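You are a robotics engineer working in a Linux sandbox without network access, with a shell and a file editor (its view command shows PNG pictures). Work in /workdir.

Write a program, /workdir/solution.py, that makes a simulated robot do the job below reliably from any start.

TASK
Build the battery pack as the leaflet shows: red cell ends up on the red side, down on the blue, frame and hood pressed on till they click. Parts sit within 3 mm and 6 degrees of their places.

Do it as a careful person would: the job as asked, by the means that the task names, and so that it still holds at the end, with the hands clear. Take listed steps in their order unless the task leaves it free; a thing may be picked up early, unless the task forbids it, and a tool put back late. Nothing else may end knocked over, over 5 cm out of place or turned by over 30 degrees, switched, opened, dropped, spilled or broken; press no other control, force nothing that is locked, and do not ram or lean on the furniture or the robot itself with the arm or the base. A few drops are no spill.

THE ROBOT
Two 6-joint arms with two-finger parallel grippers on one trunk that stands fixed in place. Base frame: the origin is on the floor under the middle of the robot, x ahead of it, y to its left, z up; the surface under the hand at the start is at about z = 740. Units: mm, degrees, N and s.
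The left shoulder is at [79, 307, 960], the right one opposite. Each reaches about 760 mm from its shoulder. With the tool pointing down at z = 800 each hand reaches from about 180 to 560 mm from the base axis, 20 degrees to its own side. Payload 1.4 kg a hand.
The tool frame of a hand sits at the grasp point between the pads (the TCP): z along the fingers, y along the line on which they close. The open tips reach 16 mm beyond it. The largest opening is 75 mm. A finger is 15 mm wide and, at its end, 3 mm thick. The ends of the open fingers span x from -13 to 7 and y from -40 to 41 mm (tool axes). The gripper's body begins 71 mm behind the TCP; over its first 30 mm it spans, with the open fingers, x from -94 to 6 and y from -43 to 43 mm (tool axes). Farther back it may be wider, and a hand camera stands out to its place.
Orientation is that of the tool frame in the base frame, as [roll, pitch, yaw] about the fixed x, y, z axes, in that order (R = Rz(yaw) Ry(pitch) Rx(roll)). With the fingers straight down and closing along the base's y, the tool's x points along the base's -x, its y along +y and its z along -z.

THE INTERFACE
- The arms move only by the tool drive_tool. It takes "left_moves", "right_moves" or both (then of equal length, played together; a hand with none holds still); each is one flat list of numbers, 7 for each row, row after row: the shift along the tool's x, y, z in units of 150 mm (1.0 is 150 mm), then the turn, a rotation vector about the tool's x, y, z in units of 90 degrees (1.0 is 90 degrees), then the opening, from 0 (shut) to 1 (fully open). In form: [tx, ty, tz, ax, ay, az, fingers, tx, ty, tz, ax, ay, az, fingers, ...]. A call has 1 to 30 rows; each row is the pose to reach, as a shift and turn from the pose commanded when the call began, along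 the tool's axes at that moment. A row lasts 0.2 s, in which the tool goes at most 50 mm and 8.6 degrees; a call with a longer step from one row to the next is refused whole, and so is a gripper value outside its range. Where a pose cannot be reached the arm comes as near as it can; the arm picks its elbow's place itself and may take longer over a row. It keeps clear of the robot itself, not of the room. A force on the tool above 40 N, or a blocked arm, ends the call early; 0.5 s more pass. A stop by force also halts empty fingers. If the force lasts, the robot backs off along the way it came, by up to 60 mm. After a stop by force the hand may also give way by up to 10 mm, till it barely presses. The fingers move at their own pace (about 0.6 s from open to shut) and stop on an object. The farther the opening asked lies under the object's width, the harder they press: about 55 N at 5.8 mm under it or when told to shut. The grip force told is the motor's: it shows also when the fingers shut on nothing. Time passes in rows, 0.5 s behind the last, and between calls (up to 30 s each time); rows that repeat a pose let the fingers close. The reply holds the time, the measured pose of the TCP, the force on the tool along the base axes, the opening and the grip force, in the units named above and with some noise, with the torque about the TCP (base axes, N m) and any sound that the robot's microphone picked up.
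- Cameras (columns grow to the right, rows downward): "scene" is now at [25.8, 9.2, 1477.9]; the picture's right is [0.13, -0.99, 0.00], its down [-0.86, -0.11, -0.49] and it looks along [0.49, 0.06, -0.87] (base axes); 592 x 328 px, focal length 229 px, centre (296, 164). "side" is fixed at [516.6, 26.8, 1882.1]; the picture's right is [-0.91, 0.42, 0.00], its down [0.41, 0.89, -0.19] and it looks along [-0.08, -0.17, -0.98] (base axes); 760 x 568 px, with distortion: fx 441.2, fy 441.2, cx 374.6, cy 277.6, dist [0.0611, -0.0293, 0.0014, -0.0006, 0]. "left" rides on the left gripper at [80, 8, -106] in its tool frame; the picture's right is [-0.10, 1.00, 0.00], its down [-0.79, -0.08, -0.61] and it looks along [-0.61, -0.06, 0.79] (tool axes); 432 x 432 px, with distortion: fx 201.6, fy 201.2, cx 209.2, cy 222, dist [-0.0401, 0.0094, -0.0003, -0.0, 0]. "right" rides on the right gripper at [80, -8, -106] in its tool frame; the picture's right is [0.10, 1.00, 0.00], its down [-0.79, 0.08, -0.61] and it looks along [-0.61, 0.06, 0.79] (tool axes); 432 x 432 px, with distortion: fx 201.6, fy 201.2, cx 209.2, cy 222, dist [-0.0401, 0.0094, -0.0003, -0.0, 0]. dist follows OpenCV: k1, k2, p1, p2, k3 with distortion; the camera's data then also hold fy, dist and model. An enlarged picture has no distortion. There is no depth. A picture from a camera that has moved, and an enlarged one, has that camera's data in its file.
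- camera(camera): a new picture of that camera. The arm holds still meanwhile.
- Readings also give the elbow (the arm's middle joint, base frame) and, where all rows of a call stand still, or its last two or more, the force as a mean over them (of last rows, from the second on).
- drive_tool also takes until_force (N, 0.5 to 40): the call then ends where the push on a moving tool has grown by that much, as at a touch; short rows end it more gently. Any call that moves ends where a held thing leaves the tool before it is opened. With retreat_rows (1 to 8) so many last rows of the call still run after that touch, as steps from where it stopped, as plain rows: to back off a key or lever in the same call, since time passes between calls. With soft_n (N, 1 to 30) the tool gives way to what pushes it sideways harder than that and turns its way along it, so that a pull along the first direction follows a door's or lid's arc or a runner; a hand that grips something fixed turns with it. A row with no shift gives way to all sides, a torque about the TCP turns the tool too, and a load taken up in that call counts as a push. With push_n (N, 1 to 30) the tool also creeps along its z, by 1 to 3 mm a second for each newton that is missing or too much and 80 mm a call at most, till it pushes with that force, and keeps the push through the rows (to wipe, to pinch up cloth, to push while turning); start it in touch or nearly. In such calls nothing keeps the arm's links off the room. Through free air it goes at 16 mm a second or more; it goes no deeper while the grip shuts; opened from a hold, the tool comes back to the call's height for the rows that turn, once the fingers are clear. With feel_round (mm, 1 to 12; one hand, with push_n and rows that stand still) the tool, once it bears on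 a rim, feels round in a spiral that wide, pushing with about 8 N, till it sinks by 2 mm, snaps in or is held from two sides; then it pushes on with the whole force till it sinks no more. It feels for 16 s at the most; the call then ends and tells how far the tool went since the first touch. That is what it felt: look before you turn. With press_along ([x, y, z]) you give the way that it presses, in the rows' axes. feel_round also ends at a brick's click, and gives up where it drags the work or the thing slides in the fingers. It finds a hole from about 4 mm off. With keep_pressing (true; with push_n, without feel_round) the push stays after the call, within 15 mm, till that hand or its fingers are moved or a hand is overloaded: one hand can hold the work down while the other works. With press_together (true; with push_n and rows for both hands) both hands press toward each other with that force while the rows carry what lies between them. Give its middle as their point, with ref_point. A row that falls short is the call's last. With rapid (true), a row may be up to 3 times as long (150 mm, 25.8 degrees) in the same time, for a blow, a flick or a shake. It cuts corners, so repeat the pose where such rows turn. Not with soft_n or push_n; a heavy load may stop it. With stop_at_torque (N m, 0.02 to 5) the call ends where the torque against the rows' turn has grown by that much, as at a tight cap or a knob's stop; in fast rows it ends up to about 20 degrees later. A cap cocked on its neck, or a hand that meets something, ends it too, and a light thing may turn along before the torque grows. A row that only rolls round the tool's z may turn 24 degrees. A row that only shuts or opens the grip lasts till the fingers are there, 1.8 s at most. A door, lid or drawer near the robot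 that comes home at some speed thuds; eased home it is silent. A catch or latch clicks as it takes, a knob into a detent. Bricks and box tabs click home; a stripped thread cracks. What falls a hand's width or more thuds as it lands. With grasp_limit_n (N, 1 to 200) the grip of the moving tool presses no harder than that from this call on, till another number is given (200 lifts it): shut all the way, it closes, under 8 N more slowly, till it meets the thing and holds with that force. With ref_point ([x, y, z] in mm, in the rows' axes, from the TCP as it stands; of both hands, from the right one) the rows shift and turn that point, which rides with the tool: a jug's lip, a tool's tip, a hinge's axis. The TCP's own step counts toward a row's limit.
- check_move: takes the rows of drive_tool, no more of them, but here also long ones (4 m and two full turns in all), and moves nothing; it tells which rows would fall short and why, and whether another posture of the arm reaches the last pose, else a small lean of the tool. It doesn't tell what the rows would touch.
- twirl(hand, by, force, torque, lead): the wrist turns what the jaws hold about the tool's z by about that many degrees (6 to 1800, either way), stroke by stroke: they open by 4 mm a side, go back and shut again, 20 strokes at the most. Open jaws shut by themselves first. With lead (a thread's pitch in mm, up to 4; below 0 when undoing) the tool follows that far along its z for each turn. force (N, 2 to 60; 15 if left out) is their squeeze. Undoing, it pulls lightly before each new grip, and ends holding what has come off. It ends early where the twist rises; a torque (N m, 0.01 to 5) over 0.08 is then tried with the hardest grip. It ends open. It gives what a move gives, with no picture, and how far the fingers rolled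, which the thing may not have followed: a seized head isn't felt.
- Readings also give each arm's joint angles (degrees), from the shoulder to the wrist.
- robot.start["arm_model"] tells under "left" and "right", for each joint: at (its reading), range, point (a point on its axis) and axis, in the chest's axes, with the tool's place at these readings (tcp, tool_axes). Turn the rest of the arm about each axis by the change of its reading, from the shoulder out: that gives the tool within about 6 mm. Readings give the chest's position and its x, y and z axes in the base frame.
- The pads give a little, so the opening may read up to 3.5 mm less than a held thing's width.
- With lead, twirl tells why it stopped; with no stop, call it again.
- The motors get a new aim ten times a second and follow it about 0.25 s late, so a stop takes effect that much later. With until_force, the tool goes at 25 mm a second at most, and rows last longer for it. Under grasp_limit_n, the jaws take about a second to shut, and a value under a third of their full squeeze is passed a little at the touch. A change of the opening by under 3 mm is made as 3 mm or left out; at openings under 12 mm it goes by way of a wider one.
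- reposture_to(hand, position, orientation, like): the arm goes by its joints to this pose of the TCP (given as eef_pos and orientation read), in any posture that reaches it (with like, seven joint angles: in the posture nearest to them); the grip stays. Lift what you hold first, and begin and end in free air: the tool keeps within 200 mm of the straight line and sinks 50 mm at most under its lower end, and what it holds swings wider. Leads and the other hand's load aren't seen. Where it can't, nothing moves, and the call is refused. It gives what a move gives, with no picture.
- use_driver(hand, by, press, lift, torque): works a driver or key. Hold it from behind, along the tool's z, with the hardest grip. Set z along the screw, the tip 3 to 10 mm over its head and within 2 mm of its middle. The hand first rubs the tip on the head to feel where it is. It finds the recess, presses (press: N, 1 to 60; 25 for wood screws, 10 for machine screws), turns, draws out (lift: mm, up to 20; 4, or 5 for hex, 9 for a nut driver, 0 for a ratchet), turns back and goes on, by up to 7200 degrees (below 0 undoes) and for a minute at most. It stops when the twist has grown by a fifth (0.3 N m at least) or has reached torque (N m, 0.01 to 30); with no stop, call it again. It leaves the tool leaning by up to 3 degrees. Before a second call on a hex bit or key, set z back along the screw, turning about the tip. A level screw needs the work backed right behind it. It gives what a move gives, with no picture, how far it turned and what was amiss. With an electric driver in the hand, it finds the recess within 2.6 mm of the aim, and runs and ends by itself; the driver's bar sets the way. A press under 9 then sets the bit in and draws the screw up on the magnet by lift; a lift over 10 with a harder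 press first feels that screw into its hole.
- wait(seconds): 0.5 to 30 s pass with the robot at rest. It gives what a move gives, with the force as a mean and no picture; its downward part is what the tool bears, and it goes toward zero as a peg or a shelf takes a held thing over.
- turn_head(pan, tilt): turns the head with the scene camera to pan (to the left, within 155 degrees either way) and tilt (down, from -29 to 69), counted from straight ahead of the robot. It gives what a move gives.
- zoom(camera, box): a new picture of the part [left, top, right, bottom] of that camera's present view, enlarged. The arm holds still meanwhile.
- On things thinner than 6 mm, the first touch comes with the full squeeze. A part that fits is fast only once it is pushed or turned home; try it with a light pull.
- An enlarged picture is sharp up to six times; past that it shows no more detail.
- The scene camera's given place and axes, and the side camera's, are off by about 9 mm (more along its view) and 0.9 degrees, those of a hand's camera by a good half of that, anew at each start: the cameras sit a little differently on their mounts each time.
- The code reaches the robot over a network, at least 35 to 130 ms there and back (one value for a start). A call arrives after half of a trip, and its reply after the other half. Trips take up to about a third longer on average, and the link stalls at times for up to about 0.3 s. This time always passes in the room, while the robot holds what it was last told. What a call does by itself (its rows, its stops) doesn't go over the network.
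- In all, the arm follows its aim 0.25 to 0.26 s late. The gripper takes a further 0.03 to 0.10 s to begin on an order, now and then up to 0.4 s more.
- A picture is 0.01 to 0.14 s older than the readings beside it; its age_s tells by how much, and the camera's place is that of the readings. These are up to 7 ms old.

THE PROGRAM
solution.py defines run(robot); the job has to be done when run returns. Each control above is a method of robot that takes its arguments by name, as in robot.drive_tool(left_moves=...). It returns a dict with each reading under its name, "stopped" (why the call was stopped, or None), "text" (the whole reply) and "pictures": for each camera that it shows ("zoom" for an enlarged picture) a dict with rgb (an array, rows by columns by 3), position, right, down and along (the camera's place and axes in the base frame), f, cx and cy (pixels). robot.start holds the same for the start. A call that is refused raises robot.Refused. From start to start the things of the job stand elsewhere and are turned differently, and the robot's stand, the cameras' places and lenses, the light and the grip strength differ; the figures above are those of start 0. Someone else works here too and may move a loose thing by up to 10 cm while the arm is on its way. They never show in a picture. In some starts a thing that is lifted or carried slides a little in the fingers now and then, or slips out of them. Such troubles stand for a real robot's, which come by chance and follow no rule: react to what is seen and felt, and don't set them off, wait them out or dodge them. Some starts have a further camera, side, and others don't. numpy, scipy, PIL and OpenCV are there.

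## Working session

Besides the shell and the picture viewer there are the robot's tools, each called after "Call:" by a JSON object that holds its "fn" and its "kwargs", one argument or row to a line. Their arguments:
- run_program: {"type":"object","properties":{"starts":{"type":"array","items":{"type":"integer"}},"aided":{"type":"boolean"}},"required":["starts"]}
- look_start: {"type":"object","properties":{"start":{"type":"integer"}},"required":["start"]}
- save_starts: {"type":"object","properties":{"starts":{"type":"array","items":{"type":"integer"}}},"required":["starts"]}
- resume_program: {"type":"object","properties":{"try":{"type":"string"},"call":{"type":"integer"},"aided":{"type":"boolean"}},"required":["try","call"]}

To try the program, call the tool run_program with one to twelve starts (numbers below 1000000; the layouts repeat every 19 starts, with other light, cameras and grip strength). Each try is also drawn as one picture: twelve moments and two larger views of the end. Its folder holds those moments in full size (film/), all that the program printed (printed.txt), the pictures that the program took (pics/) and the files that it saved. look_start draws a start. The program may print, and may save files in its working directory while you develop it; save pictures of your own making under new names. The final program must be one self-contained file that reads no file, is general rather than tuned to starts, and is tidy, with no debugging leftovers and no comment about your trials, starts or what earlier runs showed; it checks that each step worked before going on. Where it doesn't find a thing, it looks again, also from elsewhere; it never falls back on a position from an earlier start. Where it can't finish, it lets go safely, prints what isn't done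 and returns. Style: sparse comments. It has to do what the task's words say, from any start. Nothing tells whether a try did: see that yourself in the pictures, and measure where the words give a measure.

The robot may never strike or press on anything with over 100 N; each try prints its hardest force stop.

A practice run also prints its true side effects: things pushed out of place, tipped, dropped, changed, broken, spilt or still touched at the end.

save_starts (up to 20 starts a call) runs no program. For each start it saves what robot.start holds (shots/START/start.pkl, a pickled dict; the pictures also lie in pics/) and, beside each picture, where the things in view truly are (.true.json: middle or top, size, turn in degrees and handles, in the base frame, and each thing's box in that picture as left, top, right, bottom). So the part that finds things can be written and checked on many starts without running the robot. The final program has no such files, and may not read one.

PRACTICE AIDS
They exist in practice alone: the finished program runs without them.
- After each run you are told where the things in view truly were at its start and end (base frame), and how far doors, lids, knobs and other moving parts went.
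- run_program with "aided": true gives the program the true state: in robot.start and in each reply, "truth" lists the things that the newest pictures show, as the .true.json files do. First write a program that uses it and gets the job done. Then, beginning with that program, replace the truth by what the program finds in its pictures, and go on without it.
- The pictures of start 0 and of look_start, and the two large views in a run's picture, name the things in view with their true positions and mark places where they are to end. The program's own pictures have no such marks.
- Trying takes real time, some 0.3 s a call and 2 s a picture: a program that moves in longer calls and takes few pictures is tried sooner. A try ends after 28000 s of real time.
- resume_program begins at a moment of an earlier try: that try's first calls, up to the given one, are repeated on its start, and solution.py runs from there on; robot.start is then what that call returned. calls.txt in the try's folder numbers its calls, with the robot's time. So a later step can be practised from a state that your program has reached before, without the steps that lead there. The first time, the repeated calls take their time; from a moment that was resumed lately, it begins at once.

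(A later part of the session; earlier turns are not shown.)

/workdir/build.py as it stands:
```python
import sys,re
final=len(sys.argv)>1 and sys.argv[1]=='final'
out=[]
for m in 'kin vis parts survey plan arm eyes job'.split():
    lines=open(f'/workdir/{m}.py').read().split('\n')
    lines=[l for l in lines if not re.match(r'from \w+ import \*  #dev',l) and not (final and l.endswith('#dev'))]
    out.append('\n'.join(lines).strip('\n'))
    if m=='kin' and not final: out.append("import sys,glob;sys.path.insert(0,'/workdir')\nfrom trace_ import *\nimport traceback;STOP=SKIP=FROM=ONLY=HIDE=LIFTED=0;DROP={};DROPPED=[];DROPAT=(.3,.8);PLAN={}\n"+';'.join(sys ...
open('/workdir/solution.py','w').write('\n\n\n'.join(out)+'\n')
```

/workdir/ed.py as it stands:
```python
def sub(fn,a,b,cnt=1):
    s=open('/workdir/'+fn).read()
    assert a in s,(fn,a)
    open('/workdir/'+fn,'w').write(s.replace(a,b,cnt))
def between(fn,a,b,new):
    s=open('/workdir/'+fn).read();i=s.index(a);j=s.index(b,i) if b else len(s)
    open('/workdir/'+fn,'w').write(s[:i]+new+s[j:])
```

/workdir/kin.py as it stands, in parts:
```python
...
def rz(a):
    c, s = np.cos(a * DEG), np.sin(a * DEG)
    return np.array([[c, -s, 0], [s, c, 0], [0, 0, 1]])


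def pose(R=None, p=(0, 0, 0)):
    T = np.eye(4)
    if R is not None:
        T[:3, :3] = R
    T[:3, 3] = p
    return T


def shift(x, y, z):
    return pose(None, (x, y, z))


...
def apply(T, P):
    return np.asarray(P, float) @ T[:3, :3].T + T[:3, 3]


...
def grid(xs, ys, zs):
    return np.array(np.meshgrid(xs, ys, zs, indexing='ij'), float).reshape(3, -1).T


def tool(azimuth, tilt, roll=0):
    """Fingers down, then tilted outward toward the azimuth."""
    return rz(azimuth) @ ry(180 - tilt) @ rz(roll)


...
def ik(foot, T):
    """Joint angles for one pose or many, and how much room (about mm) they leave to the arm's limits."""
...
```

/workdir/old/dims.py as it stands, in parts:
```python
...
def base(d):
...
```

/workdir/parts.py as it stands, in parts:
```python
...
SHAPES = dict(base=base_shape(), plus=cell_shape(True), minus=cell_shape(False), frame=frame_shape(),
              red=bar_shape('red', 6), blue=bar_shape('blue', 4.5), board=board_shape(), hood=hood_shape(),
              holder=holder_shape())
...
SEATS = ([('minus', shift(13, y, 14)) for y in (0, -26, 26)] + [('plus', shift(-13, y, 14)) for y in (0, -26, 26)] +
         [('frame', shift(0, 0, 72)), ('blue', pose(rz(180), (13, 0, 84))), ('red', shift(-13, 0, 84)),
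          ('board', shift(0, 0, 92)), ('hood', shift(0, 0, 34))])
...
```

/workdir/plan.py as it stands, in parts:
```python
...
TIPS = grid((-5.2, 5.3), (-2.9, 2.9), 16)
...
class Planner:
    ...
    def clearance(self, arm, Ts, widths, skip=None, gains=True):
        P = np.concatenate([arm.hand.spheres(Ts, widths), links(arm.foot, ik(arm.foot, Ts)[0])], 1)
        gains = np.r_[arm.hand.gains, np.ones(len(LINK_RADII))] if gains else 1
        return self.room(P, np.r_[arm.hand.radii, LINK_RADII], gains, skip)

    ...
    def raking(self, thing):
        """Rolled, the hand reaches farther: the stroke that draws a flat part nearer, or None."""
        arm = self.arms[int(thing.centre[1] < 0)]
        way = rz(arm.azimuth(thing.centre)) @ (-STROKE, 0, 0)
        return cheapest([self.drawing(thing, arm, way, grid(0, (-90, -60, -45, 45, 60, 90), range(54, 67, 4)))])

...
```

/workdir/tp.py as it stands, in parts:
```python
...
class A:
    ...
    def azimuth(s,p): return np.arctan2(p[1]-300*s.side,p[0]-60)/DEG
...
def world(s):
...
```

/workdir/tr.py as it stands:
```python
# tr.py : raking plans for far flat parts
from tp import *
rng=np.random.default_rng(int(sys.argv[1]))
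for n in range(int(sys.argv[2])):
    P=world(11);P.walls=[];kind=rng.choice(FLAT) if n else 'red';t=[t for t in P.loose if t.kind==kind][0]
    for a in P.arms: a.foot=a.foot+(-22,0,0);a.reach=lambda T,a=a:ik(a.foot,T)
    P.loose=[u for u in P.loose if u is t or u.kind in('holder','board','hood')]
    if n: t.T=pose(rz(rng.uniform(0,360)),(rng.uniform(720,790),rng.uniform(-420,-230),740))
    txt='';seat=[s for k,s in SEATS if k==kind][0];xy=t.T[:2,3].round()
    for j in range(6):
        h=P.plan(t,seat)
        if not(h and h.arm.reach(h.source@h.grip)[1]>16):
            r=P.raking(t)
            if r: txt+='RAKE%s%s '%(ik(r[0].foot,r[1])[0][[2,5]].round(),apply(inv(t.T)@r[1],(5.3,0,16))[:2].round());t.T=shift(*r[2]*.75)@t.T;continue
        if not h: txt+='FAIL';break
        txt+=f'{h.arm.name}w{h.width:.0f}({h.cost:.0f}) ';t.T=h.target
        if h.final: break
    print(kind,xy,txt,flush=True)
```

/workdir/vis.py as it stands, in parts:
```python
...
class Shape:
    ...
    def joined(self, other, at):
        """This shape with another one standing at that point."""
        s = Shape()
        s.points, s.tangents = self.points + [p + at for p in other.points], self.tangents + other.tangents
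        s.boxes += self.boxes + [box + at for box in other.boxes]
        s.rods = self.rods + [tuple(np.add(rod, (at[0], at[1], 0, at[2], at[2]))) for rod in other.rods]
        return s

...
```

View /workdir/pics/r90.png

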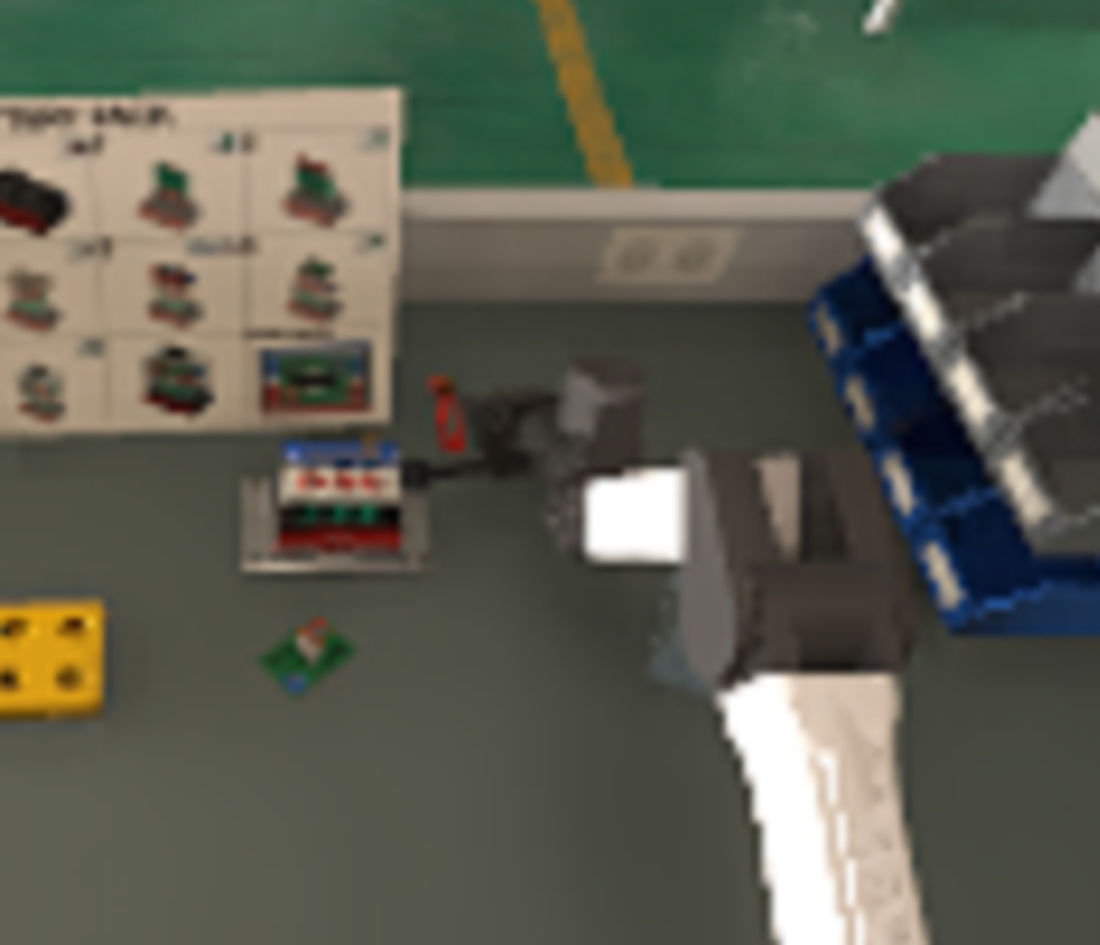

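```bash
cd /workdir && cat > tr2.py <<'E'
from tp import *
P=world(11);P.walls=[];t=[t for t in P.loose if t.kind=='red'][0]
P.loose=[u for u in P.loose if u is t or u.kind in('holder','board','hood')]
a=P.arms[1];a.foot=a.foot+(-25,-4.5,6.5)
for k,s in SEATS[:7]: P.base.shape=P.base.shape.joined(SHAPES[k],s[:3,3])
t.T=shift(789-t.T[0,3],-213-t.T[1,3],0)@t.T
for y in (-40,):
  spot=apply(t.T,(0,y,8))
  for swing in (-10,0,8,16,24):
   for roll in (-75,-60,-45,45,60,75):
    row=[]
    for tilt in range(54,72,4):
        R=tool(a.azimuth(t.centre)+swing,tilt,roll);T=pose(R,spot-R@TIPS[(TIPS@R[2]).argmin()])
        q,room=ik(a.foot,T)
        way=rz(a.azimuth(t.centre))@(-50,0,0)
        cl=min(P.clearance(a,(shift(*way*k)@T)[None],np.zeros(1),t)[0] for k in (0,.5,1))
        row.append('%3d:%3.0f/%5.1f'%(tilt,q[2] if room>0 else 0,cl))
    print(y,swing,roll,' '.join(row))
E
python3 tr2.py; grep -h "^mount right" runs/054*/log.txt runs/053_start163/log.txt
```

```text
-40 -10 -75  54:  0/-23.2  58: 29/-24.6  62: 39/-22.9  66: 44/-24.8  70: 47/-24.6
-40 -10 -60  54:  0/-26.8  58: 23/-22.6  62: 37/-26.8  66: 43/-20.7  70: 47/-18.9
-40 -10 -45  54:  0/ -9.6  58: 17/-15.3  62: 36/-17.5  66: 43/-21.7  70: 48/-23.3
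-40 -10 45  54: 28/ -4.3  58: 42/ -9.4  62: 49/-12.3  66: 54/-16.4  70: 58/-19.6
-40 -10 60  54: 37/ -8.2  58: 46/-10.8  62: 52/-15.9  66: 57/-16.8  70: 60/-12.4
-40 -10 75  54: 43/ -7.5  58: 50/ -7.2  62: 55/-10.5  66: 59/-14.7  70: 61/-17.3
-40 0 -75  54: 36/-20.7  58: 44/-15.8  62: 50/-16.1  66: 54/-21.7  70: 56/-23.3
-40 0 -60  54: 28/-21.0  58: 40/-20.8  62: 48/-20.8  66: 53/-20.2  70: 56/-13.9
-40 0 -45  54:  0/ -6.3  58: 37/-10.5  62: 46/-12.4  66: 51/-12.5  70: 55/-12.6
-40 0 45  54: 16/ 10.1  58: 37/  2.0  62: 46/ -4.9  66: 52/ -9.6  70: 56/-19.6
-40 0 60  54: 29/  7.4  58: 41/  3.8  62: 48/ -1.0  66: 53/ -6.3  70: 56/-12.4
-40 0 75  54: 37/ -1.1  58: 45/  2.2  62: 51/  0.1  66: 55/ -4.7  70: 57/ -6.3
-40 8 -75  54: 42/ -7.8  58: 49/ -6.3  62: 54/ -9.1  66: 58/ -9.6  70: 60/-13.0
-40 8 -60  54: 36/-10.2  58: 45/-11.2  62: 52/-10.3  66: 56/ -7.0  70: 59/ -2.6
-40 8 -45  54: 27/ -1.9  58: 41/ -2.4  62: 49/ -2.3  66: 54/ -3.2  70: 58/ -9.0
-40 8 45  54:  0/ 19.6  58: 28/ 10.6  62: 40/  1.3  66: 46/ -9.2  70: 51/-19.6
-40 8 60  54:  0/ 23.5  58: 31/ 15.3  62: 41/  7.6  66: 47/  0.6  70: 50/ -3.9
-40 8 75  54: 18/ 14.8  58: 35/ 18.6  62: 43/ 12.3  66: 48/  5.9  70: 50/ -0.6
-40 16 -75  54: 45/  2.9  58: 51/  4.5  62: 56/  4.9  66: 59/  2.7  70: 61/ -0.6
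-40 16 -60  54: 38/ -1.1  58: 47/  0.8  62: 53/  2.7  66: 57/  5.4  70: 60/  5.2
-40 16 -45  54: 28/  6.9  58: 41/  6.5  62: 49/  6.5  66: 54/  1.2  70: 58/ -9.0
-40 16 45  54:  0/ 19.6  58:  0/ 10.6  62: 24/  1.3  66: 36/ -9.2  70: 42/-19.6
-40 16 60  54:  0/ 29.7  58:  0/ 22.4  62: 23/ 13.9  66: 35/  5.3  70: 40/ -3.7
-40 16 75  54:  0/ 24.7  58:  0/ 18.6  62: 26/ 12.3  66: 35/  5.9  70: 39/ -0.9
-40 24 -75  54: 43/ 15.0  58: 50/ 17.6  62: 55/ 12.3  66: 58/  5.9  70: 60/ -0.6
-40 24 -60  54: 35/ 12.1  58: 45/ 14.5  62: 51/ 16.9  66: 55/ 11.6  70: 58/  5.2
-40 24 -45  54: 21/ 15.4  58: 38/ 16.6  62: 46/ 11.3  66: 51/  1.2  70: 55/ -9.0
-40 24 45  54:  0/ 19.6  58:  0/ 10.6  62:  0/  1.3  66:  0/ -9.2  70: 21/-19.6
-40 24 60  54:  0/ 29.7  58:  0/ 22.4  62:  0/ 13.9  66:  0/  5.3  70:  0/ -3.7
-40 24 75  54:  0/ 24.7  58:  0/ 18.6  62:  0/ 12.3  66:  0/  3.8  70:  0/ -6.0
mount right [ 6.06 -2.81 -9.39 -0.15 -0.34 -0.15] 0.72
mount right [-4.33 -4.18  4.62 -0.12  0.29  0.18] 0.70
mount right [  4.74  -5.2  -12.45   0.12  -0.22   0.19] 0.68
mount right [ 6.8  -4.24 -2.5  -0.12  0.09  0.02] 0.70
mount right [ 8.94 -5.25 -4.05 -0.08  0.09  0.02] 0.72
mount right [-4.92  1.29  1.82 -0.09  0.05 -0.1 ] 0.69
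mount right [  1.08  -3.83 -10.41  -0.3   -0.07   0.68] 0.72
```

```bash
cd /workdir && python3 - <<'E'
from ed import *
sub('plan.py', "grid(0, (-90, -60, -45, 45, 60, 90), range(54, 67, 4))", "grid((-24, 0, 24), (-60, -45, 45, 60), range(54, 67, 4))")
E
python3 build.py dev SKIP=8 STOP=2 "FROM='054_start277'"; timeout 500 python3 tr.py 1 8
```

```text
red [ 779. -210.] RAKE[ 55. -43.][  2. -39.] Rw20(22) Rw12(3) 
red [ 730. -240.] RAKE[ 58. -44.][ 2. -6.] Rw12(4) 
blue [ 750. -263.] Rw9(8) 
red [ 722. -277.] RAKE[58. 43.][-2. -7.] Rw12(19) Rw12(5) 
red [ 743. -270.] RAKE[53. 58.][-2. -6.] Rw12(21) Rw12(5) 
frame [ 729. -343.] Rw4(4) 
red [ 738. -277.] Rw12(19) Rw12(4) 
frame [ 789. -237.] RAKE[ 43. -59.][12. 27.] Rw4(6) 
```

Call:
{"fn": "resume_program", "kwargs": {
  "try": "054_start277",
  "call": 344
}}

```text
start 277: the program ran to its end; ended at 947 s after 159 calls; force stops 0; side effects: none; picture: runs/057_start277/film.png
truly, at the start (base frame, mm): green pack cell middle [351.0, -31.0, 775.0], turned 24.0 degrees; green pack cell middle [639.0, 47.0, 775.0], turned 121.0 degrees; green pack cell middle [562.0, 160.0, 775.0], turned -179.0 degrees; green pack cell middle [504.0, 139.0, 779.0], turned -88.0 degrees; green pack cell middle [452.0, 187.0, 779.0], turned -88.0 degrees; green pack cell middle [500.0, 239.0, 779.0], turned -88.0 degrees; red bus bar middle [779.0, -210.0, 754.0], turned -179.0 degrees; blue bus bar middle [383.0, -342.0, 754.0], turned 68.0 degrees; green circuit board middle [491.0, -60.0, 749.0], turned 131.0 degrees; white spacer frame middle [531.0, -264.0, 749.0], turned -58.0 degrees; clear pack hood middle [505.0, -411.0, 773.0], turned -22.0 degrees; thing middle [571.0, 515.0, 778.0],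 turned -90.0 degrees; yellow cell holder middle [477.0, 188.0, 751.0], turned -88.0 degrees; thing middle [569.0, -695.0, 779.0], turned -90.0 degrees
truly, at the end (base frame, mm): green pack cell middle [616.0, -116.0, 789.0], turned 4.0 degrees; green pack cell middle [616.0, -90.0, 789.0], turned 101.0 degrees; green pack cell middle [616.0, -64.0, 789.0], turned 164.0 degrees; green pack cell middle [642.0, -64.0, 789.0], turned -105.0 degrees; red bus bar middle [616.0, -90.0, 838.0], turned -90.0 degrees; blue bus bar middle [642.0, -90.0, 838.0], turned -91.0 degrees; green circuit board middle [491.0, -60.0, 749.0], turned 131.0 degrees; white spacer frame middle [629.0, -90.0, 822.0], turned -90.0 degrees; clear pack hood middle [505.0, -411.0, 773.0], turned -22.0 degrees
Setback: the right arm was stopped
Not done: circuit board, hood
```

```bash
cd /workdir && grep -E "TAKE|INSERT|seated|TROUBLE|TEXT|survey" runs/057_start277/log.txt | cut -c1-200; grep -A45 -m1 "TAKE red right rake" runs/057_start277/log.txt | grep -v -e chi -e "LAG" | cut -c1-170
```

```text
survey [('holder', [482, 176, 751], 0), ('hood', [503, -421, 773], 89), ('board', [492, -70, 749], 0), ('red', [778, -225, 753], 0)]
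TAKE red right rake q [  4.63  76.94  55.98 -12.34 -22.66 -72.83] [  0.67 -38.25  10.22] [729.6]
survey [('holder', [483, 189, 751], 0), ('hood', [508, -412, 773], 89), ('board', [495, -59, 749], 0), ('red', [746, -218, 753], 0)]
TAKE red right stage q [ 8.45 74.9  46.44 10.95  6.12  5.41] cost 23.34 [766.4]
  TEXT 797.70 stopped in row 13 (right hand): the held thing left the tool; the commanded pose is now the measured one
TROUBLE the right arm was stopped [797.7] 
survey [('holder', [482, 188, 751], 0), ('hood', [509, -409, 773], 89), ('board', [495, -58, 749], 0), ('red', [744, -217, 753], 0)]
TAKE red right stage q [ 8.46 74.24 47.76 10.33  5.79  5.11] cost 29.09 [813.6]
TAKE red right final q [ 19.02  41.34 113.98 -20.78  17.47  16.47] cost 3.43 [871.9]
INSERT red q [ 18.82  54.68  62.93  16.71 -14.92 -14.36] [889.1]
  seated 49 red 0.69 [-0.36  0.11  0.13 -0.26 -0.49 -0.18]
TAKE red right rake q [  4.63  76.94  55.98 -12.34 -22.66 -72.83] [  0.67 -38.25  10.22] [729.6]
    mv r dq [ -3.19  23.58   0.75 -68.73 -23.39 -74.06] err [-0.05 -0.25  0.27 -0.02  0.37  0.41] lag [-0.13  0.83  0.08 -0.39 -0.62 -0.57]
  see 10 r red q 0.76 moved [-3.93  2.9   1.73  0.76 -0.17 -1.16]
      offset [  0.03  -0.4   -0.59  -4.45   1.05   0.68 -22.43  -3.33  -1.6 ] at [ 786.76 -213.56  740.05] left [-0.06  0.24 -0.08  0.37  0.   -0.08]
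    mv r dq [ 0.85  3.96 -2.   -2.64  1.35  0.42] err [-0.11 -0.16  0.01  0.44 -0.42  0.08] lag [ 0.32  0.82 -0.37 -0.84  0.75  0.22]
  see 11 r red q 0.77 moved [-3.47  0.9  -0.02  0.16 -0.19  0.22]
      offset [  0.04  -0.43  -0.57  -4.43   1.05   0.78 -22.43  -3.48  -1.62] at [ 787.57 -210.08  740.05] left [ 0.01  0.02 -0.01  0.1  -0.11 -0.01]
   servo [ 1.63  3.43 -0.35] 0.50
    mv r dq [ 0.    0.67 -0.96  0.   -1.01 -0.23] err [ 0.08 -0.07  0.25  0.13 -0.14 -0.12] lag [ 0.16  0.77 -0.61 -0.1  -0.22 -0.16]
  see 12 r red q 0.78 moved [ 0.02  0.16  0.09  0.14 -0.06  0.01]
      offset [  0.05  -0.45  -0.56  -4.41   1.05   0.82 -22.4   -3.53  -1.66] at [ 787.61 -210.07  740.05] left [-0.    0.03 -0.    0.1  -0.03 -0.01]
   servo [ 1.56 -1.38  1.54] 1.42
    mv r dq [ 0.    0.   -0.28  0.    0.47  0.05] err [ 0.08  0.08 -0.09  0.05  0.36  0.22] lag [ 0.08  0.65 -0.35 -0.02  0.09  0.06]
  see 13 r red q 0.77 moved [-0.03 -0.29  0.19  0.11 -0.01 -0.04]
      offset [  0.05  -0.46  -0.54  -4.39   1.05   0.83 -22.37  -3.54  -1.67] at [ 787.21 -210.04  740.05] left [ 0.    0.01  0.02  0.08 -0.   -0.01]
   servo [-0.32  0.19  0.34] 0.71
    mv r dq [ 0.25  1.73 -0.35 -1.53  0.87 -0.07] err [ 0.05 -0.24  0.24 -0.34  0.08 -0.03] lag [ 0.2   0.97 -0.65 -0.19  0.26 -0.21]
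  see 14 r red q 0.78 moved [-0.1   0.5  -0.07  0.09  0.1  -0.15]
      offset [  0.05  -0.48  -0.52  -4.37   1.06   0.82 -22.34  -3.52  -1.68] at [ 787.66 -210.03  740.05] left [-0.04  0.04 -0.02  0.08  0.08 -0.01]
   servo [-0.16 -0.22 -2.47] 0.38
    mv r dq [-0.    0.84 -0.72  0.18  0.06  0.14] err [ 0.06  0.15 -0.28  0.62  0.07  0.21] lag [ 0.14  0.64 -0.2  -0.04  0.25 -0.  ]
    mv r dq [ -0.12 -11.23  24.88 -14.13  -0.13  -0.24] err [-0.05  0.36 -0.25 -0.18  0.27 -0.07] lag [-0.11 -0.97  0.52 -0.25 -0.59 -0.16]
    mv r dq [-0.   -6.1   1.71  4.39 -0.    0.  ] err [-0.09  0.51 -0.23  0.14 -0.09  0.12] lag [-0.02 -1.12  0.5   0.44 -0.23  0.05]
  distrust left [ 0.11 -0.41  0.06  0.32  0.15  0.32  2.7   2.69 -2.67] False
    mv r dq [-90.65 -71.28  -0.5   96.31  20.47  71.51] err [ 0.4  -0.04 -0.32  0.09  0.29  0.16] lag [-0.56 -0.57 -0.16  0.49  0.03  0.05]
  distrust right [ 0.23 -0.26  0.03  0.36  0.55  0.61  0.01 -1.39 -0.11] False
  truth 1 []
survey [('holder', [483, 189, 751], 0), ('hood', [508, -412, 773], 89), ('board', [495, -59, 749], 0), ('red', [746, -218, 753], 0)]
TAKE red right stage q [ 8.45 74.9  46.44 10.95  6.12  5.41] cost 23.34 [766.4]
    mv r dq [ 93.28  80.02 -34.31 -58.02   6.38   5.85] err [-0.06  0.06  0.03  0.09 -0.18  0.12] lag [ 0.29  0.74 -0.42 -0.52  0.42  0.04]
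  see 15 r red q 0.78 moved [-3.9   3.97  0.66 -0.1  -0.8   1.29]
```

```bash
cd /workdir && grep -B30 -m1 "TEXT" runs/057_start277/log.txt | grep -v -e chi -e "LAG" -e offset | cut -c1-170; for f in runs/054*/log.txt runs/055*/log.txt; do grep -A60 "TAKE red right stage" $f | grep -E "gripped|SLIP|down" | head -3 | tr '\n' ' '; echo; done
```

```text
    mv r dq [-90.65 -71.28  -0.5   96.31  20.47  71.51] err [ 0.4  -0.04 -0.32  0.09  0.29  0.16] lag [-0.56 -0.57 -0.16  0.49  0.03  0.05]
  distrust right [ 0.23 -0.26  0.03  0.36  0.55  0.61  0.01 -1.39 -0.11] False
  truth 1 []
survey [('holder', [483, 189, 751], 0), ('hood', [508, -412, 773], 89), ('board', [495, -59, 749], 0), ('red', [746, -218, 753], 0)]
TAKE red right stage q [ 8.45 74.9  46.44 10.95  6.12  5.41] cost 23.34 [766.4]
    mv r dq [ 93.28  80.02 -34.31 -58.02   6.38   5.85] err [-0.06  0.06  0.03  0.09 -0.18  0.12] lag [ 0.29  0.74 -0.42 -0.52  0.42  0.04]
  see 15 r red q 0.78 moved [-3.9   3.97  0.66 -0.1  -0.8   1.29]
    mv r dq [ 0.22  3.88 -2.78 -1.32 -0.35 -1.22] err [ 0.09  0.07 -0.26  0.27 -0.01  0.04] lag [ 0.15  0.71 -0.13 -0.73 -0.31 -0.27]
  see 16 r red q 0.74 moved [-0.46  1.71 -0.36 -0.06  0.01  0.06]
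   servo [ 1.85 -0.69 -0.63] 0.05
    mv r dq [-0.09  3.25 -1.32 -1.96 -0.03 -0.07] err [-0.15  0.05 -0.21  0.3   0.04 -0.03] lag [-0.13  0.71 -0.1  -0.84 -0.31 -0.22]
  see 17 r red q 0.79 moved [ 2.77  1.91 -0.56  0.04  0.22 -0.32]
   servo [ 1.98 -0.58 -0.54] 0.24
    mv r dq [ 0.    0.57 -0.85  0.    0.3   0.11] err [-0.05  0.01  0.02 -0.03  0.05 -0.1 ] lag [-0.08  0.73 -0.27 -0.01  0.24  0.22]
  see 18 r red q 0.78 moved [ 0.02  0.53  0.04  0.11  0.05 -0.01]
   servo [0.47 0.85 0.24] 0.39
  gripped 19.20 20
  TEXT 797.70 stopped in row 13 (right hand): the held thing left the tool; the commanded pose is now the measured one
  gripped 19.20 20   down [ 0.71  2.09 -1.52  0.32 -0.34  0.27] 19.20 
  gripped 19.10 20   down [ 0.27  3.03 -0.21  0.94 -0.3   0.2 ] 18.80 
  gripped 19.20 20   down [ 3.1   4.72  0.4   0.78 -0.54  0.13] 19.20 
  gripped 19.00 20   down [ 0.71  1.27 -0.38  0.76 -0.35 -0.04] 19.00 
  gripped 18.80 20   down [ 0.12  1.24 -1.7   0.27 -0.3  -0.22] 18.80 
  gripped 19.20 20   down [ 1.76  1.96  0.46  0.64 -0.28 -0.09] 19.20 
  gripped 19.20 20   down [ 0.35 -0.75 -4.32 -0.04  0.14 -0.23] 19.20 
```

```bash
cd /workdir; mkdir -p old/v058 && cp kin.py vis.py parts.py survey.py plan.py arm.py eyes.py job.py old/v058/ && python3 build.py final && python3 lint.py && cp solution.py old/final_058.py && grep -n "#" solution.py | cut -c1-170; head -14 solution.py; grep -n -E "open\(|pickle|import |print\(" solution.py | cut -c1-150
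```

```text
attrs never read set()
dev words []
13:STIFFNESS = np.array([80, 80, 80, 10, 10, 10]) * 1000 * DEG ** 2  # N mm for a degree squared
377:# Part frames: x across, y along, z up from the underside. The pack's frame lies on the bench, blue side at +x.
590:        self.rough = T  # where the head camera saw it; None once a hand camera has
640:    # kind, way of resting, colour, height of that colour, size, turns to try, least score, colours if not the shape's
804:# Heights of a part's underside over the bench: clear of the pack, meeting its guides, let go.
810:# Where a fingertip may bear on a part to draw it along, and how far it draws.
1279:PLAY = np.array([.3, .5, .5, .6, .35, .3])  # degrees by which a joint trails its command
1500:# What the filter estimates: each arm's bias, the places of the base and of a loose thing, and the seat of a part in the fingers.
1800:            noise += np.diag([1, .3, 3, .5, .5, 2.5]) ** 2  # its walls' inner edges show through
1840:# Where the fingertips press on a part: height over its underside, and their opening.
1933:            return  # at full stretch the arm sways: the stroke has to be planned anew
"""Builds the battery pack: cells, frame, bus bars, board and hood, each guided home by a hand camera."""
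import re

import cv2
import numpy as np
from scipy.linalg import block_diag
from scipy.spatial.transform import Rotation

DEG = np.pi / 180
TABLE = 740.
JOINT_LOW = np.array([-140, -88, 2, -88, -80, -118])
JOINT_HIGH = np.array([140, 118, 175, 88, 80, 118])
STIFFNESS = np.array([80, 80, 80, 10, 10, 10]) * 1000 * DEG ** 2  # N mm for a degree squared
WRIST = np.array([44, 0, 166.3])
2:import re
4:import cv2
5:import numpy as np
6:from scipy.linalg import block_diag
7:from scipy.spatial.transform import Rotation
2252:                print('Setback:', trouble)
2266:                print('Setback:', trouble)
2267:        print('Not done: ' + ', '.join(NAMES[kind] for kind, _ in self.todo) if self.todo else 'The pack is built.')
```

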